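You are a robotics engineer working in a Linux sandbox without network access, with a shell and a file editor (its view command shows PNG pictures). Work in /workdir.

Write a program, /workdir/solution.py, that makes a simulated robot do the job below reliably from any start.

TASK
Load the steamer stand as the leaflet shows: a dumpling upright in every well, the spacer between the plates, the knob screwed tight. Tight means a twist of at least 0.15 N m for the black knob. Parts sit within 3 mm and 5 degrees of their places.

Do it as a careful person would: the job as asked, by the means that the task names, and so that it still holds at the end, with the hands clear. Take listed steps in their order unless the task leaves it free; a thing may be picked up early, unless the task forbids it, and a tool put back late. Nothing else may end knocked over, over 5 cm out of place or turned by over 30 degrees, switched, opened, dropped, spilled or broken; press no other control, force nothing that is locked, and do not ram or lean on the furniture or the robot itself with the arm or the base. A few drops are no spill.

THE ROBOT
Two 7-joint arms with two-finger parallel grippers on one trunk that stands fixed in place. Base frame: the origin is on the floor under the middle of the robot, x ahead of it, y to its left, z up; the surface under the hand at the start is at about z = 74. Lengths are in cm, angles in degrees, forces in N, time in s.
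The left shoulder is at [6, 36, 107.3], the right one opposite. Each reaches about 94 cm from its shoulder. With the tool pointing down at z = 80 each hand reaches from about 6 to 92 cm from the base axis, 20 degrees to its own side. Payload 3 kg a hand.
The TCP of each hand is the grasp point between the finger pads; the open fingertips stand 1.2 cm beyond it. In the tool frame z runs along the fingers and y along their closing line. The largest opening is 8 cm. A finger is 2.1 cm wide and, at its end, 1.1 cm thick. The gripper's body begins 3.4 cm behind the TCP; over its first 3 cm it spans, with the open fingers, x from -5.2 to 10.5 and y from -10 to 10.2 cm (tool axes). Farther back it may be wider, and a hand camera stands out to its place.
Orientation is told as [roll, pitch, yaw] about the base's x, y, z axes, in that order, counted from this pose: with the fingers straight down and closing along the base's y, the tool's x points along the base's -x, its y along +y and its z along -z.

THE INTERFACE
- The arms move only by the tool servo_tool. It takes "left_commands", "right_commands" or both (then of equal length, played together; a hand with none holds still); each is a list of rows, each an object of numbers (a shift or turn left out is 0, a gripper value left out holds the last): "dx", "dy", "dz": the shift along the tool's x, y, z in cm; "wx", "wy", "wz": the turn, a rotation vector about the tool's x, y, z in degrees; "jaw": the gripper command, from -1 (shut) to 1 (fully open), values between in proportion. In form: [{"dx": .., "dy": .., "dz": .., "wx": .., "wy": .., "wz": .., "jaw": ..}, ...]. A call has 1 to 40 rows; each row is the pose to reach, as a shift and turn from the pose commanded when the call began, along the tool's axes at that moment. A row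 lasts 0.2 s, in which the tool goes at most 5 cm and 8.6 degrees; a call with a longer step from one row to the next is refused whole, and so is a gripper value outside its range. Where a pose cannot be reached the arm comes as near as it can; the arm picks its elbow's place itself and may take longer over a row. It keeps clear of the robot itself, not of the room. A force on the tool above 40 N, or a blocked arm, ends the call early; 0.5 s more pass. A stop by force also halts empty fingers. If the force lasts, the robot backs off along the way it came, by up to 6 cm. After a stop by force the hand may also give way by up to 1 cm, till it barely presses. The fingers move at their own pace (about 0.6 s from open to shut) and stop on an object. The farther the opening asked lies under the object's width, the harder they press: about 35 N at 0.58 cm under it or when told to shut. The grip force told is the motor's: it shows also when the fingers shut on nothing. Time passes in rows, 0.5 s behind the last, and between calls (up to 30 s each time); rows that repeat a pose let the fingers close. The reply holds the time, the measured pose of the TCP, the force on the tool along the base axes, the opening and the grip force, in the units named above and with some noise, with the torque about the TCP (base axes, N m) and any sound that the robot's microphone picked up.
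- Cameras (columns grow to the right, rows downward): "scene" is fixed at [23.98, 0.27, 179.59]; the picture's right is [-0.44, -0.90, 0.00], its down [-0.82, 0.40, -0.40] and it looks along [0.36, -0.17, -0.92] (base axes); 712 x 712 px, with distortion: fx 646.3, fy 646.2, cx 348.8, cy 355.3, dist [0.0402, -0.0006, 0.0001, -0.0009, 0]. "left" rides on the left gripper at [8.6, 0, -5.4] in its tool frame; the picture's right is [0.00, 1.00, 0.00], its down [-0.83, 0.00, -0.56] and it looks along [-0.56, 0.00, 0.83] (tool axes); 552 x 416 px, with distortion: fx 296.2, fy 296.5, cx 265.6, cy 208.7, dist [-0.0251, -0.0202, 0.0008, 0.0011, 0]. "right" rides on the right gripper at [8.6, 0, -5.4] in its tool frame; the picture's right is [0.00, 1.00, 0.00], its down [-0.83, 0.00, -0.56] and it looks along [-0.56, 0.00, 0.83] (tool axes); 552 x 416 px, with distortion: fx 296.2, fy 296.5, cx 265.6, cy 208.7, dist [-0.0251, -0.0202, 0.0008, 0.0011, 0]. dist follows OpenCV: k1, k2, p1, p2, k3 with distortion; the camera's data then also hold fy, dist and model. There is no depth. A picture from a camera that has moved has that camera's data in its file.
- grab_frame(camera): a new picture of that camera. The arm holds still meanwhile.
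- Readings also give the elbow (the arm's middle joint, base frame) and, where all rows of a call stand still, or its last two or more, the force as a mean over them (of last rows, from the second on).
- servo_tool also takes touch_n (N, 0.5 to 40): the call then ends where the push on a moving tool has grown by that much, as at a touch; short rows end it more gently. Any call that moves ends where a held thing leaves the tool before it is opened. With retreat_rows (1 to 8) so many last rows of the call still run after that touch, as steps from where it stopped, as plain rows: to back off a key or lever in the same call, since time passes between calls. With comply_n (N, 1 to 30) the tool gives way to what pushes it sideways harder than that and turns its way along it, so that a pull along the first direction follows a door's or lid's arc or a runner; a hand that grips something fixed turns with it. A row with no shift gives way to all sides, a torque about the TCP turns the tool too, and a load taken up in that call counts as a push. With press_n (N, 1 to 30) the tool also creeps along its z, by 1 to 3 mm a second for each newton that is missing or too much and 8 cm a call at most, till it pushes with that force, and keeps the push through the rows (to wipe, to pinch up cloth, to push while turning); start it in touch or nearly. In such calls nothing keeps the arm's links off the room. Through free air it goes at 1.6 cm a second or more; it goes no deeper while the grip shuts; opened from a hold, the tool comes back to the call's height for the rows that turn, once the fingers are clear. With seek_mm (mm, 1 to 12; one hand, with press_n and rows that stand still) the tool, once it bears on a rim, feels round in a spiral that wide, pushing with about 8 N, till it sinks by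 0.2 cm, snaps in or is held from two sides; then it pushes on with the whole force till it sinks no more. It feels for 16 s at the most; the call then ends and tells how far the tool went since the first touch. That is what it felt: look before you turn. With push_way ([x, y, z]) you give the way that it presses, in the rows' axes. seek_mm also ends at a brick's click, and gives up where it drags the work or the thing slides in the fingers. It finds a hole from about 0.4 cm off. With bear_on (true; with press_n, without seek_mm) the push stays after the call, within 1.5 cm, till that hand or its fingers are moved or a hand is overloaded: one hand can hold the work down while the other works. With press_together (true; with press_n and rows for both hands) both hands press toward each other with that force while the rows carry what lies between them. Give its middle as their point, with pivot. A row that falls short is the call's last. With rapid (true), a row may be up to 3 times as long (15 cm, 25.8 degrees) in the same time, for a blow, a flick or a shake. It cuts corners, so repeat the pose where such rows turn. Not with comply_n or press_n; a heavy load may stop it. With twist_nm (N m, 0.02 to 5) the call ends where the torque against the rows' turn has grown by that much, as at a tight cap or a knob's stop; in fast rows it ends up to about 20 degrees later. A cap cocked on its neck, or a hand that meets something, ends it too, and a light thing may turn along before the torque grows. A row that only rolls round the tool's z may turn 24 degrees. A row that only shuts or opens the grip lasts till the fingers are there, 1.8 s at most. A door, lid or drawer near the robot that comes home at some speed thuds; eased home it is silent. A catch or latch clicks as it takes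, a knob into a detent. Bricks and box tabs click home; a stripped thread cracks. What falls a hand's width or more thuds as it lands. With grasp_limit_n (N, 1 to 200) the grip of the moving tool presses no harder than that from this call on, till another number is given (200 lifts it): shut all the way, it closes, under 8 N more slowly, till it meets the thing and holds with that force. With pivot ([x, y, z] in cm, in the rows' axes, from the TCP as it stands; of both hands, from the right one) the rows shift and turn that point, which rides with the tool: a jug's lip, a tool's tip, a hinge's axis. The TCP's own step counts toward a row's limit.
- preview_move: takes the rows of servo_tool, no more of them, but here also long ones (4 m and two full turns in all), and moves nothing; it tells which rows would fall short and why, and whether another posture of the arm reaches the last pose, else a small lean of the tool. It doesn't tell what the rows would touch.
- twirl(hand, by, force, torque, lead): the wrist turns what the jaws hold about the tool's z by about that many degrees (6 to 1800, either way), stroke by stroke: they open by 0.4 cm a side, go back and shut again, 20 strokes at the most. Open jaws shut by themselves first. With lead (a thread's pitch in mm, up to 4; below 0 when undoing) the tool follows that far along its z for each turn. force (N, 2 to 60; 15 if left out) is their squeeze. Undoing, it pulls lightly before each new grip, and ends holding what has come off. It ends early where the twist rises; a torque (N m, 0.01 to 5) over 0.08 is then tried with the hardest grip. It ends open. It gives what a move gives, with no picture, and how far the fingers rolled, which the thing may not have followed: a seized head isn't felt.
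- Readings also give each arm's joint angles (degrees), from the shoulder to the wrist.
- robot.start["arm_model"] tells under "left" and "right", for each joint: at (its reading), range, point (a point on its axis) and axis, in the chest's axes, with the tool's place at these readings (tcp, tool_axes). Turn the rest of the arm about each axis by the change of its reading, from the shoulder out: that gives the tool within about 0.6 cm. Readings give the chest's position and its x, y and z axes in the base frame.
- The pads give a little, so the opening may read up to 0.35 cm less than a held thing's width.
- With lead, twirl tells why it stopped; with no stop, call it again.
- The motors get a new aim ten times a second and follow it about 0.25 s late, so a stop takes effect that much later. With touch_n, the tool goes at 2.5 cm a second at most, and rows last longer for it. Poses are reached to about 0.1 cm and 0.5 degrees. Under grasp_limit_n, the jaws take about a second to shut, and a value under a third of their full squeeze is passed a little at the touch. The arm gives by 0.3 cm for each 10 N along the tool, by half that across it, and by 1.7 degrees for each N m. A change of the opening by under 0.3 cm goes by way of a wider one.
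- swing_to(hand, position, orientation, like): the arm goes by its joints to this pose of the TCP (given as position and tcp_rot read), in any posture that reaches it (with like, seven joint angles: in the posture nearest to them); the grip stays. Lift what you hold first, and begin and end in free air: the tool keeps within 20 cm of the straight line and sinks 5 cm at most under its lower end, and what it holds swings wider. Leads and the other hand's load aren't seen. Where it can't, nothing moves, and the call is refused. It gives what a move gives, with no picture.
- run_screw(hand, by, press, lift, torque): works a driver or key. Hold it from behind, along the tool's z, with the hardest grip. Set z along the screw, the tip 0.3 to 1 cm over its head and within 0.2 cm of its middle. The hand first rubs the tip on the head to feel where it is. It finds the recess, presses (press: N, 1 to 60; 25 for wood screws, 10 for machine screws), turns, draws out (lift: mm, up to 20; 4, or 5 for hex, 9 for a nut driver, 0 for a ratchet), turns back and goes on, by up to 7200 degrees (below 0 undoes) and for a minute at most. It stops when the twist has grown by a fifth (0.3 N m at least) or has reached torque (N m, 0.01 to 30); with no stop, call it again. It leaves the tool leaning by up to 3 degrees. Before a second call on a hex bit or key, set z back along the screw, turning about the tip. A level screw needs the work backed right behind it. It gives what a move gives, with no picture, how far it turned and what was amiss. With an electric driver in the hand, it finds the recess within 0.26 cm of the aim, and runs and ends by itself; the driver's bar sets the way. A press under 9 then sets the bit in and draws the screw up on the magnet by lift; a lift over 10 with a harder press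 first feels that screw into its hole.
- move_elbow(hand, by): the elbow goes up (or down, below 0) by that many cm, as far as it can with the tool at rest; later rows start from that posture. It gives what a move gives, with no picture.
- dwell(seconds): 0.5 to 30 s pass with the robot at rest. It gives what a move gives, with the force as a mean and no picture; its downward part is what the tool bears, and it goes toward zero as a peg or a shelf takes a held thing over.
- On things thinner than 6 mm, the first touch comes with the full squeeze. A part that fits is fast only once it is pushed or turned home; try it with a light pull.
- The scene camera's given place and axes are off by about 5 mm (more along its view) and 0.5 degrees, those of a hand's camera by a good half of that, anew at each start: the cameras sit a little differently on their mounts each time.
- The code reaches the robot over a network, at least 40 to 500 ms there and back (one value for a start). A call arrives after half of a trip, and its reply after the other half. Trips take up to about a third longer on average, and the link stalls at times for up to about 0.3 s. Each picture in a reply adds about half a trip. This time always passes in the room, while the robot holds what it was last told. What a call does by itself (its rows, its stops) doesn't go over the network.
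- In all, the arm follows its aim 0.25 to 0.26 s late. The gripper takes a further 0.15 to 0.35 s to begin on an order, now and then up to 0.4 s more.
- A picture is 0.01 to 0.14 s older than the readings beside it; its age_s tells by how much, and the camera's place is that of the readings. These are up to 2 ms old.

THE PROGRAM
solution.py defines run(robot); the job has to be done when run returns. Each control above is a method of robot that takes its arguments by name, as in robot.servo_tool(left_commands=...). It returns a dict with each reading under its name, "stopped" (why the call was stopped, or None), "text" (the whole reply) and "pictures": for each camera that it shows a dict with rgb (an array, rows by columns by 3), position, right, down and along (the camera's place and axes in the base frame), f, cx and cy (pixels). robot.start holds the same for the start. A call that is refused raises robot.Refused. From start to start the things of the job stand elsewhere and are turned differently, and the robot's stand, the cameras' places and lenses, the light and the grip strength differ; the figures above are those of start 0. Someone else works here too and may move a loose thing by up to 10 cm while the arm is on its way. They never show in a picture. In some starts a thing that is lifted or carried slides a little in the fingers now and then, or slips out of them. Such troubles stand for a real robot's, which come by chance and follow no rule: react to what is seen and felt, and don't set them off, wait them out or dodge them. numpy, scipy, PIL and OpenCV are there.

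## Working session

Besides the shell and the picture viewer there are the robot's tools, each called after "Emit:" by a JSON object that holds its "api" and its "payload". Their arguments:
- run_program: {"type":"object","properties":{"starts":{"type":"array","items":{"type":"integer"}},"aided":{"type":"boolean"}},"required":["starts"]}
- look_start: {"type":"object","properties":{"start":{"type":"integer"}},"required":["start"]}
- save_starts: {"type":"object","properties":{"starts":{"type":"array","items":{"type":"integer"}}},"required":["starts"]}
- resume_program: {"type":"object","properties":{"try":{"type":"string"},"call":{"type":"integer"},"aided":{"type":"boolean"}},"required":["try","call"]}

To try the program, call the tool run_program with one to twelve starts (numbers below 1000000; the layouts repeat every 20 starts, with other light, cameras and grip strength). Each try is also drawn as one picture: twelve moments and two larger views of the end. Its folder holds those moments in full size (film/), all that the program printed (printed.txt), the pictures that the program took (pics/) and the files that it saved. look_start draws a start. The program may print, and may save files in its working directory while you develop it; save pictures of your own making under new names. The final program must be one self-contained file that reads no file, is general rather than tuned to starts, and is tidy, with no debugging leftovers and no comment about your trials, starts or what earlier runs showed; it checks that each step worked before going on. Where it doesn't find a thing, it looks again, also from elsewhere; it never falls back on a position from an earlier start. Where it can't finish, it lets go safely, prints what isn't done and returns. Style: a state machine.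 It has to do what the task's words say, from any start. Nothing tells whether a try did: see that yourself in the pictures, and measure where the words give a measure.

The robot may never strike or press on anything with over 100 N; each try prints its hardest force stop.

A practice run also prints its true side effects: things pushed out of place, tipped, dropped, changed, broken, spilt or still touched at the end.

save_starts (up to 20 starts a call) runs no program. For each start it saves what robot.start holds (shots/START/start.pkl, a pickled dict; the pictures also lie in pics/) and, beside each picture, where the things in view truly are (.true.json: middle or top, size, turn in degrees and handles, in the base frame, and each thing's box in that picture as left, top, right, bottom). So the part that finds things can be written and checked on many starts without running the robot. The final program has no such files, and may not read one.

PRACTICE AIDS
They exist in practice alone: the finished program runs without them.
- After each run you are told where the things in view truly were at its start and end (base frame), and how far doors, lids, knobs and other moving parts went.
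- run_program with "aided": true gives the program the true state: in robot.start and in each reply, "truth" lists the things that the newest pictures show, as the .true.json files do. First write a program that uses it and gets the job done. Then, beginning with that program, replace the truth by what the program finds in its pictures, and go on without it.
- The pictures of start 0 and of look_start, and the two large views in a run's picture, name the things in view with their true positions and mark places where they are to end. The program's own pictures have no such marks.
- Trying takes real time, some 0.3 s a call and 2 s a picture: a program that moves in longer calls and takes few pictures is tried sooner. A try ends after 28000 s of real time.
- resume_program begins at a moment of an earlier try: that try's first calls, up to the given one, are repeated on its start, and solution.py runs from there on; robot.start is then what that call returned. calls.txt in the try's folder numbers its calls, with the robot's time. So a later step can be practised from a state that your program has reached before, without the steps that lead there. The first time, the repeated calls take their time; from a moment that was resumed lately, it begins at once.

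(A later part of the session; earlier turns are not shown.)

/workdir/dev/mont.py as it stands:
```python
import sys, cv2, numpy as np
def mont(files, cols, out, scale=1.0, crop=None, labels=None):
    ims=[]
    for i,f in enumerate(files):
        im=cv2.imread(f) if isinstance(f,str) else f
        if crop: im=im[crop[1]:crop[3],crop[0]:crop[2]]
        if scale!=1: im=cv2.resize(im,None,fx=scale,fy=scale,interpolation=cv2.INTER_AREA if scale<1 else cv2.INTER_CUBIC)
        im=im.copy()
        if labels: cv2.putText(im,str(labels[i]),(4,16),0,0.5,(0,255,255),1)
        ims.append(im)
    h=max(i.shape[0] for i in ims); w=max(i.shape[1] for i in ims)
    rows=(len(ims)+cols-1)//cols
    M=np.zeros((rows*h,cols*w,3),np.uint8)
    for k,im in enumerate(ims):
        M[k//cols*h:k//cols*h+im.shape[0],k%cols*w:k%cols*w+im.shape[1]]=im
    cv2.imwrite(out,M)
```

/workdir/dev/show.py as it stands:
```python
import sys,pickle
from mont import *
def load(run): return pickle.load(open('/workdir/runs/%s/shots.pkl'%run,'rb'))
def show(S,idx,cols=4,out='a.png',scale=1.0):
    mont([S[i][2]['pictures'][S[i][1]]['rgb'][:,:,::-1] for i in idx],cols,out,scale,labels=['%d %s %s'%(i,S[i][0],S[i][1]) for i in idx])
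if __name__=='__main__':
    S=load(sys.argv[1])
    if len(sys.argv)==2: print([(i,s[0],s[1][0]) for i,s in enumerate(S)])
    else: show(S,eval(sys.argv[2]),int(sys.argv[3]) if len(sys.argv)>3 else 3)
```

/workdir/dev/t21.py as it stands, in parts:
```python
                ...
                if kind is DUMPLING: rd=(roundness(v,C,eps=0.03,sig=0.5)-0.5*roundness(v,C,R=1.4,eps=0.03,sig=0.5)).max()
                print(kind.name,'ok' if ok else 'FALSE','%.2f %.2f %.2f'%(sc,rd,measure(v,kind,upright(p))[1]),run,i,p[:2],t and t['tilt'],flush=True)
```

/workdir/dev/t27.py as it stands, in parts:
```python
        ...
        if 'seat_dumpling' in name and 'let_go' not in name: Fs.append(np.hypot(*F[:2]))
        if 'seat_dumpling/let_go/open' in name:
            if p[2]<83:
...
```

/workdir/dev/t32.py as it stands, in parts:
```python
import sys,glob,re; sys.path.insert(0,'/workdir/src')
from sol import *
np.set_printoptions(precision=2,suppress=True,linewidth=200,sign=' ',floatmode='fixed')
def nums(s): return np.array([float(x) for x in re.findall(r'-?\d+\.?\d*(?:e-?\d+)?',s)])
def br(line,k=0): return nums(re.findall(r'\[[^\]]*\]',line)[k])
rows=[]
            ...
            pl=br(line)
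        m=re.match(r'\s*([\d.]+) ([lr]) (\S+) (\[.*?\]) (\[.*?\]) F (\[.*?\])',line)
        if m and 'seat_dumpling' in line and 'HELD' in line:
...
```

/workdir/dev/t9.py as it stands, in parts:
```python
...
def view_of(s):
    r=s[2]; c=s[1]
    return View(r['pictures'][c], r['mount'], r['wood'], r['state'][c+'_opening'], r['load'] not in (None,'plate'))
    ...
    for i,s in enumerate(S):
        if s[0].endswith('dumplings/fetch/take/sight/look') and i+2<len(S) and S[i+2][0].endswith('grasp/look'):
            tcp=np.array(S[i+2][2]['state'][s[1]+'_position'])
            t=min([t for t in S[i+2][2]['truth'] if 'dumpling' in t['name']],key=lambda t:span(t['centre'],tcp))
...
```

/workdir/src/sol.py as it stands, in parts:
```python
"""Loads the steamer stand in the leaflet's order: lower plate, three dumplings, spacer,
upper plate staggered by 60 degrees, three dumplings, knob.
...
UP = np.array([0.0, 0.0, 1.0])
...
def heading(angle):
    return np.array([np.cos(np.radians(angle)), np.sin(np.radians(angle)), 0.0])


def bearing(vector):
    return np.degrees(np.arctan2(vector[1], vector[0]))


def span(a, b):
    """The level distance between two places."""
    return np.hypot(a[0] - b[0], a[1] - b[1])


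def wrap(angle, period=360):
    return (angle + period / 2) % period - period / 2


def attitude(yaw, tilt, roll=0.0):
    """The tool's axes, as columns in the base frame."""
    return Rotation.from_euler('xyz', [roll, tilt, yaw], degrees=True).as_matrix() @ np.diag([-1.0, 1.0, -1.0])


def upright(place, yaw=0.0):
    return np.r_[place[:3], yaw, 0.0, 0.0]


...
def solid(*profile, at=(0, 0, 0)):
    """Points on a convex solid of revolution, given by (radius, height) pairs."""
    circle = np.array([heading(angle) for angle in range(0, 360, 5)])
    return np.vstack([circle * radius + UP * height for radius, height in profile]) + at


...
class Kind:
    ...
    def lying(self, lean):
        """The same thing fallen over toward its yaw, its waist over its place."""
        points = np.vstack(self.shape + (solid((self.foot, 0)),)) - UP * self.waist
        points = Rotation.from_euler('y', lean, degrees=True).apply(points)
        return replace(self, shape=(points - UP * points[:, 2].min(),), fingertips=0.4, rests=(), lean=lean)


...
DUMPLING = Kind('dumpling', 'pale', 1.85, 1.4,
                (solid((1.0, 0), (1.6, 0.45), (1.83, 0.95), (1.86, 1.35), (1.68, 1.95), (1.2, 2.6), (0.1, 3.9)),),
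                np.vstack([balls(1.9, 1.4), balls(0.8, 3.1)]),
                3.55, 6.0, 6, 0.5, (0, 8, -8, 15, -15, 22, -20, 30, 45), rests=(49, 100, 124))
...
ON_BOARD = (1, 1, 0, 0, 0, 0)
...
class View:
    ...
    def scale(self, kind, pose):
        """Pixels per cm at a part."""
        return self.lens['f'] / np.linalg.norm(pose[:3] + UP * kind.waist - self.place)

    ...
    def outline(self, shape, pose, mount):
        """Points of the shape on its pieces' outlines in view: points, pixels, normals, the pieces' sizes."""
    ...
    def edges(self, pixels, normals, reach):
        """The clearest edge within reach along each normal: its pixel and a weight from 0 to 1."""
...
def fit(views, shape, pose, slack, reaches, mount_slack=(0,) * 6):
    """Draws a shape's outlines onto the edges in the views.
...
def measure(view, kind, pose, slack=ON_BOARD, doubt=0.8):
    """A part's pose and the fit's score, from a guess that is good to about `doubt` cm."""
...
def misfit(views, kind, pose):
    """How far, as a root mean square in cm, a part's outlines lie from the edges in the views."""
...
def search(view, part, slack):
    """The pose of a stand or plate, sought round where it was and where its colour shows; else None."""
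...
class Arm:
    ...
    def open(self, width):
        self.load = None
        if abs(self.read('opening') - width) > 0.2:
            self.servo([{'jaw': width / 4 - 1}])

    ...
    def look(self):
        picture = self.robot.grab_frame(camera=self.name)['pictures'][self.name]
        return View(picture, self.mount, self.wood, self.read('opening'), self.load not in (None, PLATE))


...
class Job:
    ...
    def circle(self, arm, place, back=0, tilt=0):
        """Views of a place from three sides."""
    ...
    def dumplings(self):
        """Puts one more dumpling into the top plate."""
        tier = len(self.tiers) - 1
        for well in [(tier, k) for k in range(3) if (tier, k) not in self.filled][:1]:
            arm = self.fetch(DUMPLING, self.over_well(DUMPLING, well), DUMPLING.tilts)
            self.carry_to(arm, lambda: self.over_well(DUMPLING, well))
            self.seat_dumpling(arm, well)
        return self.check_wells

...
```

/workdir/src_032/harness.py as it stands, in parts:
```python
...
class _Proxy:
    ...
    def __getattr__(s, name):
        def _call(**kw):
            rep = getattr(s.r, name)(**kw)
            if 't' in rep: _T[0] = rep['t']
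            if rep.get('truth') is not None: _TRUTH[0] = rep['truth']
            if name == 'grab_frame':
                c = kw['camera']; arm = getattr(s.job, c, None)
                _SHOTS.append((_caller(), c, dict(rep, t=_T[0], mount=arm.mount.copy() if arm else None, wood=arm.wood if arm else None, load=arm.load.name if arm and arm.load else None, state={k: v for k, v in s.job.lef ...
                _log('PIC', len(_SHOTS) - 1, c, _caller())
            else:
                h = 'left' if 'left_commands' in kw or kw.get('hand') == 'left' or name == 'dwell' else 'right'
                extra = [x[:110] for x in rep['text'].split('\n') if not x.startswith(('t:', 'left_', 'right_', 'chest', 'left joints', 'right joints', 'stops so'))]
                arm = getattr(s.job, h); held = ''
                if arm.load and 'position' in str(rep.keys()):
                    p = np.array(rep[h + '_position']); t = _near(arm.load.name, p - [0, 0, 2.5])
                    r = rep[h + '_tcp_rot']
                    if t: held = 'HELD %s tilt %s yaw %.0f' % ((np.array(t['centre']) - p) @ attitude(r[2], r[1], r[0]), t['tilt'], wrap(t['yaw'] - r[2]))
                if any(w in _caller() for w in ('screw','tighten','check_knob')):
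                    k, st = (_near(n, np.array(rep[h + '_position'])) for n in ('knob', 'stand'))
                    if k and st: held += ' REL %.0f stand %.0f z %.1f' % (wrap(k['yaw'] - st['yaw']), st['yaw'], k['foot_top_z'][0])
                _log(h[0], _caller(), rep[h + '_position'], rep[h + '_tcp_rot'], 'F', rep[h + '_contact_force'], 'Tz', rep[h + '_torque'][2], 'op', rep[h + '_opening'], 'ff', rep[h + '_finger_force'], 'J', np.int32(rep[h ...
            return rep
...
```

```bash
cd /workdir/dev; cat > t33.py <<'E'
import sys,glob,re,pickle; sys.path.insert(0,'/workdir/src')
from sol import *
np.set_printoptions(precision=2,suppress=True,linewidth=200,sign=' ',floatmode='fixed')
from show import load
for run in [r.split('/')[-1] for r in sorted(glob.glob(sys.argv[1]))]:
    S=load(run); H={}
    for s in S:
        T=s[2].get('truth') or []
        plates=[t for t in T if t['name'].endswith('plate') and t['centre'][2]>78 and t['centre'][2]<85.2]
        for d in T:
            if not d['name'].endswith('dumpling'): continue
            for p in plates:
                if abs(d['centre'][2]-p['centre'][2]-0.5)<0.25 and span(d['centre'],p['centre'])<6:
                    v=np.subtract(d['centre'],p['centre']); a=bearing(v)-p['yaw']-90; k=int(round(a/120))%3
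                    H.setdefault((int(p['centre'][2]>80),k),[]).append((s[2]['t'],np.hypot(*v[:2])-4.6,np.radians(wrap(a,120))*4.6,d['tilt']))
    print(run)
    for k,v in sorted(H.items()):
        v=np.array(v); n=len(v)
        print('  ',k,' '.join('t%d %+.2f/%+.2f(%d)'%tuple(c.mean(0)) for c in np.array_split(v,min(4,n))),' last %.2f'%np.hypot(*v[-3:,1:3].mean(0)))
E
python t33.py '../runs/032_start4[012356]'; python - <<'E'
import pickle
S=pickle.load(open('/workdir/runs/032_start40/shots.pkl','rb'))
print([t for t in S[-1][2]['truth']][:3])
E
```

```text
032_start40
   (0, 0) t264 +0.00/-0.20(0) t408 +0.00/-0.13(0) t553 +0.00/-0.10(0) t739 +0.02/-0.12(0)  last 0.19
   (0, 1) t300 +0.04/+0.09(0) t431 +0.03/+0.04(0) t567 +0.06/+0.08(0) t746 +0.03/+0.07(0)  last 0.04
   (0, 2) t389 +0.12/+0.02(0) t492 +0.10/+0.06(0) t609 +0.10/+0.06(0) t766 +0.13/+0.07(0)  last 0.16
   (1, 0) t569 -0.23/+0.02(0) t640 -0.09/-0.02(0) t717 +0.11/-0.06(0) t823 +0.12/-0.03(0)  last 0.11
   (1, 1) t615 +0.09/+0.04(0) t672 -0.16/+0.03(0) t750 -0.18/+0.04(0) t831 -0.15/+0.03(0)  last 0.12
   (1, 2) t531 -0.00/+0.01(1) t603 -0.03/+0.02(0) t685 -0.02/-0.06(0) t807 -0.11/-0.01(0)  last 0.16
032_start41
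   (0, 0) t261 -0.15/-0.06(0) t383 -0.18/+0.02(0) t499 -0.18/+0.02(0) t644 -0.16/+0.07(0)  last 0.16
   (0, 1) t302 +0.11/-0.00(0) t411 +0.06/+0.03(0) t514 +0.06/+0.03(0) t651 +0.08/+0.06(0)  last 0.14
   (0, 2) t358 +0.05/-0.04(0) t448 +0.05/-0.04(0) t537 +0.05/-0.04(0) t666 +0.12/-0.02(0)  last 0.10
   (1, 0) t558 +0.06/+0.03(0) t598 +0.12/+0.05(0) t660 +0.13/+0.04(0) t716 +0.12/+0.01(0)  last 0.13
   (1, 1) t491 +0.08/-0.10(0) t544 +0.05/-0.04(0) t613 +0.06/+0.01(0) t703 +0.05/+0.02(0)  last 0.05
   (1, 2) t525 -0.06/+0.19(0) t570 -0.07/+0.12(0) t637 -0.07/+0.19(0) t710 -0.05/+0.11(0)  last 0.15
032_start42
   (0, 0) t264 +0.01/+0.15(1) t391 +0.04/+0.11(0) t535 +0.04/+0.11(0) t703 -0.00/+0.10(0)  last 0.15
   (0, 1) t304 +0.02/+0.10(0) t424 -0.04/+0.15(0) t556 -0.04/+0.15(0) t718 +0.02/+0.12(0)  last 0.18
   (0, 2) t340 +0.01/-0.14(0) t460 +0.05/-0.12(0) t573 +0.05/-0.12(0) t727 +0.05/-0.18(0)  last 0.19
   (1, 0) t605 -0.10/-0.01(0) t663 -0.03/-0.05(0) t728 -0.01/-0.02(0) t788 -0.03/-0.04(0)  last 0.06
   (1, 1) t527 -0.06/-0.03(0) t585 -0.12/-0.06(0) t671 -0.13/-0.04(0) t773 -0.15/-0.02(0)  last 0.19
   (1, 2) t564 -0.07/-0.05(0) t622 -0.04/-0.05(0) t704 -0.02/-0.03(0) t781 -0.04/-0.03(0)  last 0.03
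032_start43
   (0, 0) t335 +0.01/+0.06(1) t471 -0.09/-0.01(0) t609 -0.09/+0.01(0) t814 -0.03/+0.11(0)  last 0.14
   (0, 1) t371 +0.06/-0.10(0) t490 +0.09/-0.02(0) t625 +0.11/-0.04(0) t820 +0.14/-0.15(0)  last 0.22
   (0, 2) t407 +0.12/-0.09(0) t520 +0.14/-0.13(0) t655 +0.13/-0.13(0) t832 +0.09/-0.07(0)  last 0.10
   (1, 0) t588 +0.03/+0.18(0) t677 +0.04/+0.16(0) t795 +0.03/+0.15(0) t858 +0.00/+0.14(0)  last 0.14
   (1, 1) t629 +0.14/-0.07(0) t727 +0.09/-0.07(0) t814 +0.10/-0.03(0) t862 +0.10/-0.03(0)  last 0.10
   (1, 2) t551 -0.12/-0.16(1) t631 -0.17/-0.17(0) t766 -0.20/-0.15(0) t854 -0.22/-0.14(0)  last 0.26
032_start45
   (0, 0) t318 -0.01/+0.02(0) t462 +0.03/+0.02(0) t594 +0.03/+0.02(0) t752 +0.02/+0.04(0)  last 0.02
   (0, 1) t355 +0.12/+0.03(0) t484 +0.12/+0.03(0) t604 +0.12/+0.03(0) t758 +0.12/+0.01(0)  last 0.14
   (0, 2) t385 +0.09/-0.20(0) t503 +0.05/-0.12(0) t614 +0.05/-0.12(0) t764 +0.06/-0.13(0)  last 0.17
   (1, 0) t687 +0.12/+0.03(0) t729 +0.17/+0.03(0) t791 +0.15/-0.00(0) t848 +0.18/-0.01(0)  last 0.17
   (1, 1) t514 -0.19/-0.08(1) t591 -0.17/-0.11(1) t666 -0.13/+0.01(0) t797 -0.15/+0.03(0)  last 0.16
   (1, 2) t654 -0.07/+0.03(0) t699 -0.07/+0.03(0) t768 -0.06/+0.06(0) t842 -0.06/+0.05(0)  last 0.04
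032_start46
   (0, 0) t263 +0.17/-0.06(0) t388 +0.14/-0.06(0) t512 +0.14/-0.06(0) t683 +0.11/-0.08(0)  last 0.12
   (0, 1) t301 +0.14/+0.10(0) t410 +0.09/+0.14(0) t526 +0.09/+0.14(0) t690 +0.10/+0.12(0)  last 0.14
   (0, 2) t331 +0.02/-0.08(0) t430 +0.06/-0.06(0) t540 +0.06/-0.06(0) t697 +0.04/-0.14(0)  last 0.15
   (1, 0) t569 +0.08/+0.09(0) t620 -0.15/+0.10(0) t699 -0.19/+0.13(0) t767 -0.15/+0.15(0)  last 0.23
   (1, 1) t466 -0.04/-0.06(1) t532 -0.07/-0.08(0) t618 -0.08/-0.05(0) t737 -0.14/-0.01(0)  last 0.16
   (1, 2) t503 -0.08/-0.02(0) t568 +0.05/-0.03(0) t650 +0.09/+0.02(0) t752 +0.09/+0.06(0)  last 0.15
[{'name': 'steamer stand', 'centre': [55.9, -9.3, 81.4], 'size': [11.6, 11.6, 12.8], 'yaw': -99.0, 'tilt': 0, 'foot_top_z': [75.0, 87.8]}, {'name': 'steamer plate', 'centre': [55.9, -9.4, 84.8], 'size': [16.0, 16.0, 3.6], 'yaw': 171.0, 'tilt': 0, 'foot_top_z': [83.0, 86.6]}, {'name': 'rice dumpling', 'centre': [51.6, -10.9, 79.5], 'size': [3.8, 3.6, 3.9], 'yaw': 21.0, 'tilt': 0, 'foot_top_z': [77.5, 81.4]}]
```

```bash
cd /workdir/dev; cat > t34.py <<'E'
import sys,glob,re; sys.path.insert(0,'/workdir/src')
from sol import *
np.set_printoptions(precision=2,suppress=True,linewidth=200,sign=' ',floatmode='fixed')
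def nums(s): return np.array([float(x) for x in re.findall(r'-?\d+\.?\d*(?:e-?\d+)?',s)])
def br(line,k=0): return nums(re.findall(r'\[[^\]]*\]',line)[k])
rows=[]
for f in sorted(glob.glob(sys.argv[1])):
    M=[]; grip=None; helds=[]
    for line in open(f):
        if re.search('MEAS (sight|grasp|<genexpr>) dumpling',line) and 'ERR' in line: M.append((br(line)[:3],br(line,1)))
        m=re.match(r'\s*([\d.]+) ([lr]) (\S+) (\[.*?\]) (\[.*?\]) F (\[.*?\])',line)
        if not m: continue
        t,h,name,p,r,F=m.groups(); p,r=nums(p),nums(r); A=attitude(r[2],r[1],r[0])
        if 'close_on/grip' in name and name.startswith(('dumplings','check_wells')) and len(M)>=2:
            B=np.array([heading(r[2]),heading(r[2]+90),UP]).T
            grip=(name[:5],round(r[1]),M[-2][1]@B,M[-1][1]@B,(M[-2][0]-p)@A,(M[-2][0]-M[-2][1]-p)@A,f.split('/')[2],t); helds=[]
        if grip and 'HELD' in line and 'grip' not in name: helds.append(nums(line[line.index('HELD'):line.index('tilt')])@A.T@np.array([heading(r[2]),heading(r[2]+90),UP]).T)
        if grip and 'let_go/open' in name and helds:
            Ai=attitude(0,r[1]); rows.append(grip[:4]+((Ai@(grip[4]*[1,0,1])+1.9*UP),(Ai@grip[5]+1.9*UP),helds[0],np.mean(helds[1:],0))+grip[6:]); grip=None
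rows.sort(key=lambda r:(r[0],round(r[1]/4)))
print('above err | close err | assumed held | true before grip | held first | held later')
if len(sys.argv)>2:
  for r in rows: print(*r)
for key in sorted({(r[0],round(r[1]/7.5)) for r in rows}):
    sel=[r for r in rows if (r[0],round(r[1]/7.5))==key]; print(key,len(sel))
    for k,n in zip(range(2,8),'above close assumed before first later'.split()):
        a=np.array([r[k] for r in sel]); print('   %8s'%n,a.mean(0),a.std(0))
    a=np.array([r[7]-r[4] for r in sel]); print('   later-assumed',a.mean(0),a.std(0))
E
python t34.py '../runs/032*/log.txt'
```

```text
above err | close err | assumed held | true before grip | held first | held later
('check', 0) 5
      above [ 0.15 -0.01  0.03] [ 0.04  0.05  0.02]
      close [ 0.15 -0.03  0.03] [ 0.12  0.06  0.02]
    assumed [-0.02  0.00 -0.48] [ 0.05  0.00  0.06]
     before [-0.17  0.01 -0.51] [ 0.08  0.07  0.06]
      first [-0.15 -0.00 -0.43] [ 0.08  0.03  0.07]
      later [-0.16  0.00 -0.42] [ 0.06  0.01  0.07]
   later-assumed [-0.14  0.00  0.06] [ 0.03  0.01  0.02]
('check', 2) 1
      above [ 0.06  0.00  0.03] [ 0.00  0.00  0.00]
      close [ 0.09 -0.01  0.03] [ 0.00  0.00  0.00]
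    assumed [ 0.01  0.00 -0.83] [ 0.00  0.00  0.00]
     before [-0.05 -0.01 -0.86] [ 0.00  0.00  0.00]
      first [-0.07  0.01 -0.79] [ 0.00  0.00  0.00]
      later [-0.07 -0.04 -0.77] [ 0.00  0.00  0.00]
   later-assumed [-0.08 -0.04  0.06] [ 0.00  0.00  0.00]
('check', 3) 1
      above [ 0.13  0.06  0.06] [ 0.00  0.00  0.00]
      close [-0.03  0.03  0.06] [ 0.00  0.00  0.00]
    assumed [-0.01  0.00 -0.74] [ 0.00  0.00  0.00]
     before [-0.14 -0.03 -0.80] [ 0.00  0.00  0.00]
      first [-0.15 -0.04 -0.70] [ 0.00  0.00  0.00]
      later [-0.16 -0.01 -0.70] [ 0.00  0.00  0.00]
   later-assumed [-0.15 -0.01  0.04] [ 0.00  0.00  0.00]
('dumpl', -3) 1
      above [-0.26 -0.02  0.06] [ 0.00  0.00  0.00]
      close [-0.64 -0.03  0.06] [ 0.00  0.00  0.00]
    assumed [ 0.02  0.00 -0.09] [ 0.00  0.00  0.00]
     before [ 0.28 -0.02 -0.15] [ 0.00  0.00  0.00]
      first [ 0.30  0.05 -0.12] [ 0.00  0.00  0.00]
      later [ 0.28  0.02 -0.13] [ 0.00  0.00  0.00]
   later-assumed [ 0.26  0.02 -0.04] [ 0.00  0.00  0.00]
('dumpl', -1) 1
      above [-0.15 -0.01  0.03] [ 0.00  0.00  0.00]
      close [-0.29  0.00  0.03] [ 0.00  0.00  0.00]
    assumed [ 0.02  0.00  0.11] [ 0.00  0.00  0.00]
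     before [ 0.18  0.02  0.08] [ 0.00  0.00  0.00]
      first [ 0.22 -0.02  0.10] [ 0.00  0.00  0.00]
      later [ 0.19  0.03  0.12] [ 0.00  0.00  0.00]
   later-assumed [ 0.17  0.03  0.01] [ 0.00  0.00  0.00]
('dumpl', 0) 48
      above [-0.10 -0.01  0.03] [ 0.06  0.04  0.02]
      close [-0.21 -0.01  0.03] [ 0.05  0.04  0.02]
    assumed [-0.04  0.00  0.22] [ 0.17  0.00  0.09]
     before [ 0.06  0.01  0.18] [ 0.18  0.06  0.08]
      first [ 0.08  0.07 -0.09] [ 0.14  0.42  2.23]
      later [ 0.08 -0.00  0.24] [ 0.08  0.02  0.06]
   later-assumed [ 0.12 -0.00  0.02] [ 0.15  0.02  0.06]
('dumpl', 1) 1
      above [-0.13 -0.04  0.01] [ 0.00  0.00  0.00]
      close [-0.25 -0.01  0.01] [ 0.00  0.00  0.00]
    assumed [ 0.05  0.00  0.11] [ 0.00  0.00  0.00]
     before [ 0.18  0.04  0.10] [ 0.00  0.00  0.00]
      first [ 0.14  0.04  0.15] [ 0.00  0.00  0.00]
      later [ 0.15  0.02  0.20] [ 0.00  0.00  0.00]
   later-assumed [ 0.10  0.02  0.09] [ 0.00  0.00  0.00]
('dumpl', 2) 30
      above [-0.06 -0.00  0.04] [ 0.04  0.05  0.02]
      close [-0.12 -0.00  0.04] [ 0.05  0.05  0.02]
    assumed [-0.02  0.00 -0.03] [ 0.05  0.00  0.06]
     before [ 0.04  0.01 -0.07] [ 0.06  0.06  0.06]
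      first [ 0.04  0.01 -0.02] [ 0.07  0.03  0.06]
      later [ 0.04  0.00 -0.01] [ 0.06  0.01  0.06]
   later-assumed [ 0.06  0.00  0.02] [ 0.04  0.01  0.03]
('dumpl', 3) 3
      above [-0.02  0.04  0.02] [ 0.01  0.04  0.01]
      close [ 0.02  0.05  0.02] [ 0.03  0.05  0.01]
    assumed [-0.03  0.00 -0.13] [ 0.03  0.00  0.04]
     before [-0.00 -0.03 -0.15] [ 0.03  0.03  0.04]
      first [ 0.04  0.03 -0.08] [ 0.04  0.04  0.03]
      later [ 0.03  0.01 -0.09] [ 0.06  0.01  0.04]
   later-assumed [ 0.06  0.01  0.04] [ 0.05  0.01  0.00]
```

```bash
cd /workdir/dev; cat > t35.py <<'E'
import sys,glob,re,pickle; sys.path.insert(0,'/workdir/src')
from sol import *
from t9 import view_of
from show import load
from mont import mont
np.set_printoptions(precision=2,suppress=True,linewidth=200,sign=' ',floatmode='fixed')
D=[]
for run in [r.split('/')[-1] for r in sorted(glob.glob('../runs/032*'))]:
    if run.endswith('44'): continue
    S=load(run)
    for i,s in enumerate(S):
        if s[0] in('dumplings/fetch/take/grasp/look','dumplings/fetch/take/sight/look','check_wells/grasp/look'):
            tcp=np.array(s[2]['state'][s[1]+'_position']); r=s[2]['state'][s[1]+'_tcp_rot']
            ts=[t for t in s[2]['truth'] if 'dumpling' in t['name'] and t['tilt']<5]
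            if not ts: continue
            t=min(ts,key=lambda t:span(t['centre'],tcp)+abs(t['centre'][2]-tcp[2])*0.2)
            if span(t['centre'],tcp)>1.5: continue
            rep={k:v for k,v in s[2].items() if k!='truth'}
            D.append((run,i,(s[0],s[1],rep),np.r_[t['centre'][:2],t['foot_top_z'][0]],r,tcp,t['yaw']))
pickle.dump(D,open('t35.pkl','wb')); print(len(D))
ims=[];lab=[]
sel=[d for d in D if d[2][0].startswith('check')][:8]+[d for d in D if d[2][0].endswith('take/grasp/look')][::13][:10]
for d in sel:
    v=view_of(d[2]); pts,pix,nor,_=v.outline(DUMPLING.shape,upright(d[3]),v.mount)
    c=pix.mean(0); sc=v.scale(DUMPLING,d[3]); k=260/(6*sc)
    M=np.array([[k,0,130-k*c[0]],[0,k,130-k*c[1]]]); im=cv2.warpAffine(d[2][2]['pictures'][d[2][1]]['rgb'][:,:,::-1].copy(),M,(260,260),flags=cv2.INTER_CUBIC)
    for p in pix: cv2.circle(im,tuple(np.int32(np.round(M@np.r_[p,1]))),1,(0,0,255),-1)
    ims.append(im); lab.append('%s %.0f %.1f'%(d[0][-2:],d[4][1],d[5][2]-d[3][2]))
mont(ims,6,'a.png',labels=lab)
E
python t35.py
```

```text
228
```

View /workdir/dev/a.png

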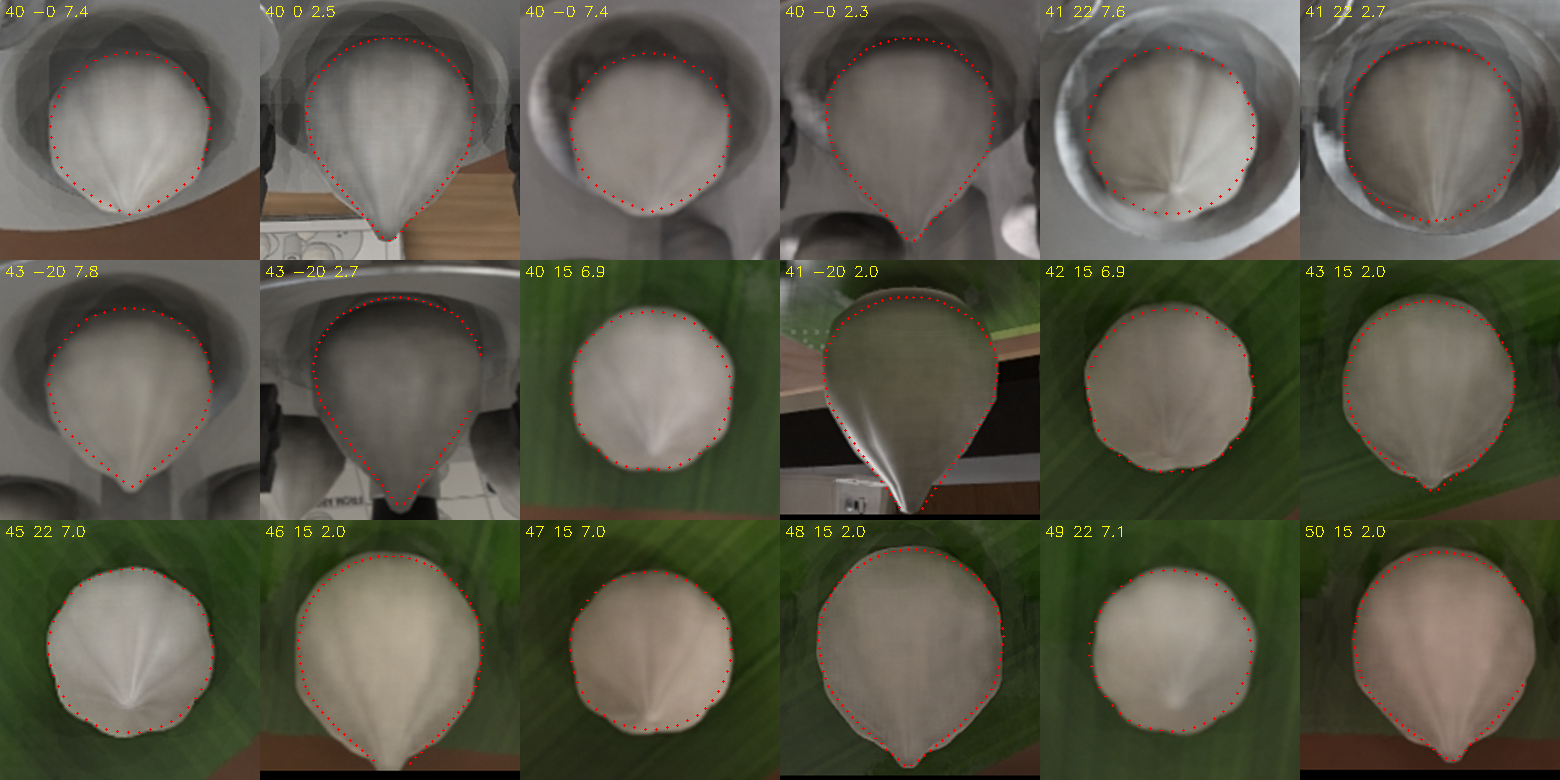

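```bash
cd /workdir/dev; cat > t36.py <<'E'
import sys,pickle; sys.path.insert(0,'/workdir/src')
from sol import *
from t9 import view_of
np.set_printoptions(precision=3,suppress=True,linewidth=200,sign=' ',floatmode='fixed')
D=pickle.load(open('t35.pkl','rb'))
B=[(view_of(d[2]),)+d for d in D if not d[2][0].startswith('check')]
def resid(prof):
    sh=(solid(*prof),); R=[]
    for v,run,i,s,true,r,tcp,yaw in B:
        pts,pix,nor,_=v.outline(sh,upright(true),v.mount); sc=v.scale(DUMPLING,true)
        e,w=v.edges(pix,nor,np.full(len(pix),max(0.3*sc,3)))
        c=pix.mean(0); sg=np.sign(((pix-c)*nor).sum(1))
        m=((e-pix)*nor).sum(1)*sg/v.lens['f']*np.linalg.norm(pts+true-v.place,axis=1)
        R.append(np.c_[pts[:,2],m][w>0.4])
    R=np.vstack(R)
    for a in np.arange(0,4,0.25):
        k=(R[:,0]>=a)&(R[:,0]<a+0.25)
        if k.sum()>10: print('   z %.2f n %d med %.3f'%(a,k.sum(),np.median(R[k,1])))
def errs(prof):
    kind=replace(DUMPLING,shape=(solid(*prof),)); G={}
    for v,run,i,s,true,r,tcp,yaw in B:
        pose,sc=measure(v,kind,upright(true+[0.1,0.1,0.02]))
        key=(int(round(r[1]/7.5)),int(round((tcp[2]-true[2])/5)))
        G.setdefault(key,[]).append([(pose[:3]-true)@heading(r[2]),(pose[:3]-true)@heading(r[2]+90),sc])
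    for k in sorted(G): print('  ',k,len(G[k]),np.mean(G[k],0),np.std(G[k],0))
for prof in eval(sys.argv[1]): print(prof); resid(prof); errs(prof)
E
python t36.py "[((1.0, 0), (1.6, 0.45), (1.83, 0.95), (1.86, 1.35), (1.68, 1.95), (1.2, 2.6), (0.1, 3.9)), ((1.2, 0), (1.7, 0.4), (1.87, 0.9), (1.86, 1.35), (1.68, 1.95), (1.2, 2.6), (0.1, 3.9))]"
```

```text
((1.0, 0), (1.6, 0.45), (1.83, 0.95), (1.86, 1.35), (1.68, 1.95), (1.2, 2.6), (0.1, 3.9))
   z 0.00 n 18 med 0.230
   z 0.25 n 1335 med 0.126
   z 0.50 n 174 med 0.125
   z 0.75 n 2345 med 0.052
   z 1.00 n 272 med 0.050
   z 1.25 n 1922 med 0.026
   z 1.50 n 262 med 0.052
   z 1.75 n 2005 med 0.070
   z 2.00 n 238 med 0.088
   z 2.25 n 269 med 0.089
   z 2.50 n 423 med 0.093
   z 2.75 n 303 med 0.092
   z 3.00 n 286 med 0.045
   z 3.25 n 254 med -0.019
   z 3.50 n 213 med -0.021
   z 3.75 n 188 med 0.000
   (-3, 0) 1 [-0.562 -0.018  0.805] [ 0.000  0.000  0.000]
   (-3, 1) 1 [-0.236 -0.017  0.821] [ 0.000  0.000  0.000]
   (-3, 3) 2 [-0.098  0.010  0.636] [ 0.006  0.002  0.031]
   (-1, 0) 1 [-0.274  0.006  0.861] [ 0.000  0.000  0.000]
   (-1, 1) 1 [-0.148 -0.009  0.808] [ 0.000  0.000  0.000]
   (-1, 4) 2 [ 0.003 -0.034  0.830] [ 0.004  0.016  0.049]
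   (0, 0) 35 [-0.205 -0.024  0.783] [ 0.054  0.033  0.065]
   (0, 1) 35 [-0.104 -0.023  0.659] [ 0.072  0.032  0.065]
   (0, 3) 15 [-0.012 -0.026  0.833] [ 0.038  0.041  0.072]
   (0, 4) 19 [-0.018 -0.028  0.868] [ 0.033  0.029  0.065]
   (1, 0) 1 [-0.252 -0.010  0.772] [ 0.000  0.000  0.000]
   (1, 1) 1 [-0.128 -0.039  0.646] [ 0.000  0.000  0.000]
   (1, 4) 1 [-0.142 -0.024  0.966] [ 0.000  0.000  0.000]
   (2, 0) 29 [-0.111 -0.006  0.718] [ 0.050  0.046  0.047]
   (2, 1) 29 [-0.054 -0.002  0.737] [ 0.041  0.047  0.059]
   (2, 3) 12 [-0.037 -0.007  0.933] [ 0.037  0.051  0.064]
   (2, 4) 20 [ 0.010 -0.008  0.933] [ 0.039  0.038  0.035]
   (3, 0) 3 [ 0.018  0.050  0.721] [ 0.046  0.054  0.038]
   (3, 1) 3 [-0.022  0.033  0.826] [ 0.016  0.039  0.019]
((1.2, 0), (1.7, 0.4), (1.87, 0.9), (1.86, 1.35), (1.68, 1.95), (1.2, 2.6), (0.1, 3.9))
   z 0.00 n 22 med 0.126
   z 0.25 n 1924 med 0.015
   z 0.50 n 187 med 0.022
   z 0.75 n 2347 med -0.007
   z 1.00 n 268 med 0.025
   z 1.25 n 1496 med 0.023
   z 1.50 n 256 med 0.056
   z 1.75 n 2004 med 0.070
   z 2.00 n 243 med 0.085
   z 2.25 n 262 med 0.090
   z 2.50 n 424 med 0.094
   z 2.75 n 304 med 0.093
   z 3.00 n 286 med 0.044
   z 3.25 n 260 med -0.017
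   z 3.50 n 209 med -0.018
   z 3.75 n 189 med 0.001
   (-3, 0) 1 [-0.333  0.010  0.857] [ 0.000  0.000  0.000]
   (-3, 1) 1 [-0.082 -0.020  0.825] [ 0.000  0.000  0.000]
   (-3, 3) 2 [ 0.016 -0.000  0.846] [ 0.013  0.008  0.000]
   (-1, 0) 1 [-0.080  0.003  0.875] [ 0.000  0.000  0.000]
   (-1, 1) 1 [-0.008 -0.011  0.904] [ 0.000  0.000  0.000]
   (-1, 4) 2 [ 0.065 -0.033  0.909] [ 0.008  0.018  0.091]
   (0, 0) 35 [-0.039 -0.019  0.806] [ 0.053  0.031  0.062]
   (0, 1) 35 [ 0.002 -0.019  0.834] [ 0.048  0.033  0.067]
   (0, 3) 15 [ 0.045 -0.025  0.978] [ 0.041  0.041  0.026]
   (0, 4) 19 [ 0.036 -0.027  0.985] [ 0.033  0.030  0.022]
   (1, 0) 1 [-0.117 -0.012  0.833] [ 0.000  0.000  0.000]
   (1, 1) 1 [-0.079 -0.033  0.959] [ 0.000  0.000  0.000]
   (1, 4) 1 [-0.100 -0.023  1.000] [ 0.000  0.000  0.000]
   (2, 0) 29 [-0.018 -0.003  0.819] [ 0.045  0.045  0.051]
   (2, 1) 29 [ 0.012 -0.002  0.912] [ 0.039  0.046  0.046]
   (2, 3) 12 [ 0.004 -0.005  0.997] [ 0.038  0.049  0.010]
   (2, 4) 20 [ 0.049 -0.006  1.000] [ 0.038  0.038  0.000]
   (3, 0) 3 [ 0.006  0.055  0.916] [ 0.021  0.040  0.030]
   (3, 1) 3 [ 0.024  0.034  0.950] [ 0.013  0.038  0.026]
```

```bash
cd /workdir/dev; python t36.py "[((1.25, 0), (1.72, 0.4), (1.87, 0.9), (1.88, 1.35), (1.75, 1.95), (1.28, 2.6), (0.1, 3.87)),]" | tail -19; ls ../runs/*/shots.pkl | cut -d/ -f3 | tr '\n' ' '; grep -h "TOPPLED" ../runs/03[012]*/log.txt | awk '{print $3, ($4=="None"?"none":"lying")}' | sort | uniq -c
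```

```text
   (-3, 0) 1 [-0.273 -0.031  0.844] [ 0.000  0.000  0.000]
   (-3, 1) 1 [-0.059 -0.024  0.982] [ 0.000  0.000  0.000]
   (-3, 3) 2 [-0.008  0.006  1.000] [ 0.006  0.003  0.000]
   (-1, 0) 1 [-0.075  0.023  0.975] [ 0.000  0.000  0.000]
   (-1, 1) 1 [ 0.014 -0.008  1.000] [ 0.000  0.000  0.000]
   (-1, 4) 2 [ 0.040 -0.039  0.970] [ 0.021  0.026  0.030]
   (0, 0) 35 [-0.021 -0.016  0.958] [ 0.057  0.032  0.030]
   (0, 1) 35 [ 0.014 -0.017  0.996] [ 0.051  0.032  0.010]
   (0, 3) 15 [ 0.025 -0.025  0.998] [ 0.040  0.040  0.008]
   (0, 4) 19 [ 0.014 -0.029  1.000] [ 0.034  0.028  0.000]
   (1, 0) 1 [-0.103 -0.018  0.924] [ 0.000  0.000  0.000]
   (1, 1) 1 [-0.095 -0.029  1.000] [ 0.000  0.000  0.000]
   (1, 4) 1 [-0.125 -0.027  1.000] [ 0.000  0.000  0.000]
   (2, 0) 29 [-0.006 -0.002  0.976] [ 0.046  0.046  0.017]
   (2, 1) 29 [-0.002 -0.002  0.998] [ 0.037  0.046  0.008]
   (2, 3) 12 [-0.023 -0.005  1.000] [ 0.036  0.051  0.000]
   (2, 4) 20 [ 0.020 -0.008  1.000] [ 0.037  0.039  0.000]
   (3, 0) 3 [-0.011  0.050  0.968] [ 0.019  0.038  0.013]
   (3, 1) 3 [ 0.003  0.036  0.986] [ 0.018  0.036  0.010]
003_start10 004_start3 005_start3 008_start3 009_start3 010_start3 011_start3 012_start3 015_start0 015_start1 015_start11 015_start13 015_start14 015_start2 015_start4 015_start5 015_start6 015_start7 015_start8 015_start9 016_start0 016_start1 016_start12 016_start13 016_start14 016_start2 016_start4 016_start5 016_start6 016_start7 016_start8 016_start9 017_start0 017_start3 025_start1 025_start11 025_start12 025_start6 031_start19 031_start23 031_start24 031_start30 031_start36 032_start40 032_start41 032_start42 032_start43 032_start44 032_start45 032_start46 032_start47 032_start48 032_start49 032_start50 032_start51 033_start60 033_start61 033_start62 033_start63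 033_start64 033_start65 033_start66 033_start67 033_start68 033_start69 033_start70 033_start71       9 grasp lying
    215 grasp none
     42 stand_up lying
     12 stand_up none
```

```bash
cd /workdir/dev; cat > t37.py <<'E'
import sys,glob,pickle; sys.path.insert(0,'/workdir/src')
from sol import *
from t9 import view_of
from show import load
np.set_printoptions(precision=2,suppress=True,linewidth=200,sign=' ',floatmode='fixed')
NEW=replace(DUMPLING,shape=(solid((1.25, 0), (1.72, 0.4), (1.87, 0.9), (1.88, 1.35), (1.75, 1.95), (1.28, 2.6), (0.1, 3.87)),))
def ratio(views,kind,place):
    reaches=(10,6,4)
    standing = fit(views, kind.shape[:1], upright(place), ON_BOARD, reaches + (4,))[0]
    base=min(misfit(views, form, standing) for form in (kind, kind.lying(0))); best=(9,)
    for form in map(kind.lying, kind.rests):
        for yaw in range(0, 360, 30):
            pose = fit(views, form.shape, upright(standing, yaw), (1, 1, 0, 30, 0, 0), reaches)[0]
            best=min(best,(misfit(views, form, pose)/base,form.lean,int(pose[3]%360)))
    return best,base
ups=[]
for run in [r.split('/')[-1] for g in sys.argv[1:] for r in sorted(glob.glob('../runs/'+g))]:
    S=load(run)
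    for i,s in enumerate(S[:-2]):
        names=[S[i+k][0] for k in range(3)]
        a=all(n=='stand_up/circle/look' for n in names) and (S[i-1][0]!=names[0])
        b=names[0].endswith('dumplings/fetch/take/sight/look') and names[2].endswith('take/grasp/look')
        if not (a or b): continue
        tcp=np.mean([S[i+k][2]['state'][s[1]+'_position'] for k in ((0,1,2) if a else (2,))],0)
        t=min([t for t in S[i+2][2]['truth'] if 'dumpling' in t['name']],key=lambda t:span(t['centre'],tcp))
        V=[view_of(S[i+k]) for k in range(3)]; g=np.r_[t['centre'][:2],75.0]
        if t['tilt']<5 and b and i%3: continue
        o,n=ratio(V,DUMPLING,g),ratio(V,NEW,g)
        if t['tilt']<5: ups.append((o[0][0],n[0][0]))
        else: print(run,i,'circle' if a else 'grasp','true',t['tilt'],'old %.2f %d %d'%o[0],'new %.2f %d %d'%n[0],'base %.3f %.3f'%(o[1],n[1]))
ups=np.array(ups); print(len(ups),ups.min(0),np.median(ups,0))
E
time python t37.py '031*' '032_start4[0235]' '032_start50'
```

```text
031_start19 141 grasp true 124 old 0.62 124 26 new 0.47 124 29 base 0.160 0.143
031_start19 147 circle true 124 old 0.40 124 28 new 0.20 124 28 base 0.210 0.219
031_start19 155 circle true 124 old 0.42 124 82 new 0.20 124 81 base 0.201 0.229
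031_start19 163 circle true 49 old 0.34 49 85 new 0.27 49 85 base 0.259 0.230
031_start23 49 grasp true 124 old 0.62 124 79 new 0.23 124 78 base 0.169 0.153
031_start23 55 circle true 124 old 0.40 124 79 new 0.22 124 78 base 0.203 0.226
031_start23 63 circle true 124 old 0.45 124 126 new 0.24 124 126 base 0.218 0.201
031_start23 71 circle true 49 old 0.34 49 135 new 0.20 49 130 base 0.240 0.229
031_start23 104 circle true 124 old 0.37 124 286 new 0.17 124 287 base 0.214 0.224
031_start23 112 circle true 49 old 0.34 49 297 new 0.25 49 296 base 0.263 0.256
031_start24 92 grasp true 124 old 0.74 124 336 new 0.52 124 338 base 0.145 0.127
031_start24 98 circle true 124 old 0.38 124 337 new 0.27 124 337 base 0.213 0.220
031_start24 106 circle true 124 old 0.40 124 275 new 0.23 124 274 base 0.198 0.203
031_start24 114 circle true 49 old 0.31 49 281 new 0.22 49 279 base 0.246 0.245
031_start30 40 grasp true 49 old 0.59 49 120 new 0.44 49 118 base 0.220 0.199
031_start30 46 circle true 49 old 0.34 49 118 new 0.21 49 120 base 0.259 0.251
031_start30 122 grasp true 49 old 0.35 49 304 new 0.37 49 337 base 0.171 0.179
031_start30 128 circle true 49 old 0.32 49 327 new 0.24 49 327 base 0.255 0.234
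031_start36 42 grasp true 124 old 0.43 49 269 new 0.54 124 34 base 0.157 0.132
031_start36 48 circle true 124 old 0.44 124 37 new 0.28 124 34 base 0.203 0.207
031_start36 56 circle true 124 old 0.43 124 107 new 0.25 124 107 base 0.195 0.218
031_start36 64 circle true 124 old 0.42 124 105 new 0.23 124 105 base 0.203 0.218
031_start36 72 circle true 124 old 0.55 124 108 new 0.33 124 106 base 0.196 0.217
031_start36 83 grasp true 124 old 0.49 124 108 new 0.18 124 108 base 0.187 0.173
031_start36 89 circle true 124 old 0.54 124 109 new 0.33 124 113 base 0.189 0.219
031_start36 97 circle true 124 old 0.52 124 110 new 0.26 124 112 base 0.203 0.231
031_start36 105 circle true 124 old 0.53 124 110 new 0.36 124 112 base 0.206 0.223
031_start36 113 circle true 124 old 0.54 124 112 new 0.30 124 110 base 0.186 0.227
031_start36 121 circle true 124 old 0.58 124 112 new 0.38 124 111 base 0.199 0.222
031_start36 129 circle true 124 old 0.60 124 112 new 0.42 124 111 base 0.206 0.228
031_start36 137 circle true 124 old 0.60 124 113 new 0.46 124 111 base 0.198 0.226
031_start36 145 circle true 124 old 0.59 124 112 new 0.44 124 111 base 0.204 0.233
031_start36 153 circle true 124 old 0.55 124 104 new 0.36 124 99 base 0.186 0.217
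031_start36 161 circle true 124 old 0.65 124 103 new 0.55 124 101 base 0.186 0.213
031_start36 169 circle true 124 old 0.67 124 102 new 0.50 124 101 base 0.188 0.219
031_start36 177 circle true 124 old 0.57 124 103 new 0.40 124 102 base 0.188 0.214
031_start36 185 circle true 124 old 0.54 124 102 new 0.43 124 96 base 0.191 0.212
031_start36 193 circle true 124 old 0.54 124 104 new 0.46 124 101 base 0.192 0.213
031_start36 201 circle true 124 old 0.56 124 104 new 0.46 124 102 base 0.195 0.214
031_start36 209 circle true 124 old 0.54 124 103 new 0.42 124 101 base 0.196 0.220
031_start36 217 circle true 124 old 0.58 124 103 new 0.49 124 101 base 0.192 0.215
031_start36 225 circle true 124 old 0.48 124 105 new 0.42 124 98 base 0.201 0.201
031_start36 233 circle true 49 old 0.35 49 103 new 0.36 49 107 base 0.250 0.233
031_start36 274 circle true 124 old 0.38 124 284 new 0.23 124 284 base 0.201 0.212
031_start36 282 circle true 49 old 0.30 49 289 new 0.26 49 285 base 0.261 0.258
031_start36 325 grasp true 124 old 0.47 49 142 new 0.49 124 38 base 0.143 0.107
031_start36 331 circle true 124 old 0.39 124 36 new 0.30 124 39 base 0.197 0.213
031_start36 339 circle true 124 old 0.39 124 301 new 0.26 124 301 base 0.216 0.230
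031_start36 347 circle true 49 old 0.35 49 312 new 0.30 49 309 base 0.250 0.234
032_start50 65 grasp true 49 old 0.58 49 139 new 0.23 49 146 base 0.209 0.193
032_start50 71 circle true 49 old 0.44 49 134 new 0.24 49 154 base 0.239 0.238
39 [ 1.03  1.66] [ 1.37  3.59]
real	5m11.827s
user	4m49.057s
sys	0m1.671s
```

```bash
cd /workdir/dev; cat > t38.py <<'E'
import sys,glob,pickle; sys.path.insert(0,'/workdir/src')
from sol import *
from t9 import view_of
from show import load
np.set_printoptions(precision=3,suppress=True,linewidth=200,sign=' ',floatmode='fixed')
NEW=replace(DUMPLING,shape=(solid((1.25, 0), (1.72, 0.4), (1.87, 0.9), (1.88, 1.35), (1.75, 1.95), (1.28, 2.6), (0.1, 3.87)),))
CUT=replace(DUMPLING,shape=(solid((1.6, 0.5), (1.87, 0.9), (1.88, 1.35), (1.75, 1.95), (1.28, 2.6), (0.1, 3.87)),))
K=(DUMPLING,NEW,CUT)
G={};E=[];L=[]
for run in [r.split('/')[-1] for g in sys.argv[1:] for r in sorted(glob.glob('../runs/'+g))]:
    S=load(run)
    for i,s in enumerate(S):
        if s[0] not in('check_wells/view_stack/look',): continue
        T=s[2]['truth']; v=view_of(s); r=s[2]['state'][s[1]+'_tcp_rot']
        p=max([t for t in T if t['name'].endswith('plate')],key=lambda t:t['centre'][2])
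        for k in range(3):
            w=np.r_[p['centre'][:2],p['foot_top_z'][0]+0.33]+4.6*heading(p['yaw']+90+120*k)
            ds=[t for t in T if 'dumpling' in t['name'] and span(t['centre'],w)<2.5 and abs(t['centre'][2]-w[2]-1.9)<1.5]
            out=[measure(v,kind,upright(w),doubt=0.6) for kind in K]
            if not ds: E.append([o[1] for o in out]); continue
            d=ds[0]
            if d['tilt']>5 or span(d['centre'],w)>0.4: print(run,i,'tilt',d['tilt'],'off %.2f'%span(d['centre'],w),['%.2f %.2f'%(o[1],span(o[0],w)) for o in out]); continue
            B=np.array([heading(r[2]),heading(r[2]+90)]).T
            L.append([np.r_[(o[0][:3]-d['centre'])@B,o[1]] for o in out])
L=np.array(L); print(len(L)); print(L.mean(0)); print(L.std(0)); print(np.percentile(L[:,:,2],[0,1,5],axis=0)); print('empty',len(E),np.max(E,0),np.percentile(E,95,axis=0))
E
python t38.py '031*' '032*'
```

```text
269
[[ 0.020 -0.010  0.852]
 [ 0.014 -0.010  0.908]
 [ 0.010 -0.010  0.907]]
[[ 0.065  0.050  0.104]
 [ 0.053  0.049  0.083]
 [ 0.053  0.049  0.083]]
[[ 0.577  0.593  0.630]
 [ 0.625  0.676  0.688]
 [ 0.669  0.758  0.748]]
empty 103 [ 0.633  0.656  0.656] [ 0.586  0.600  0.600]
```

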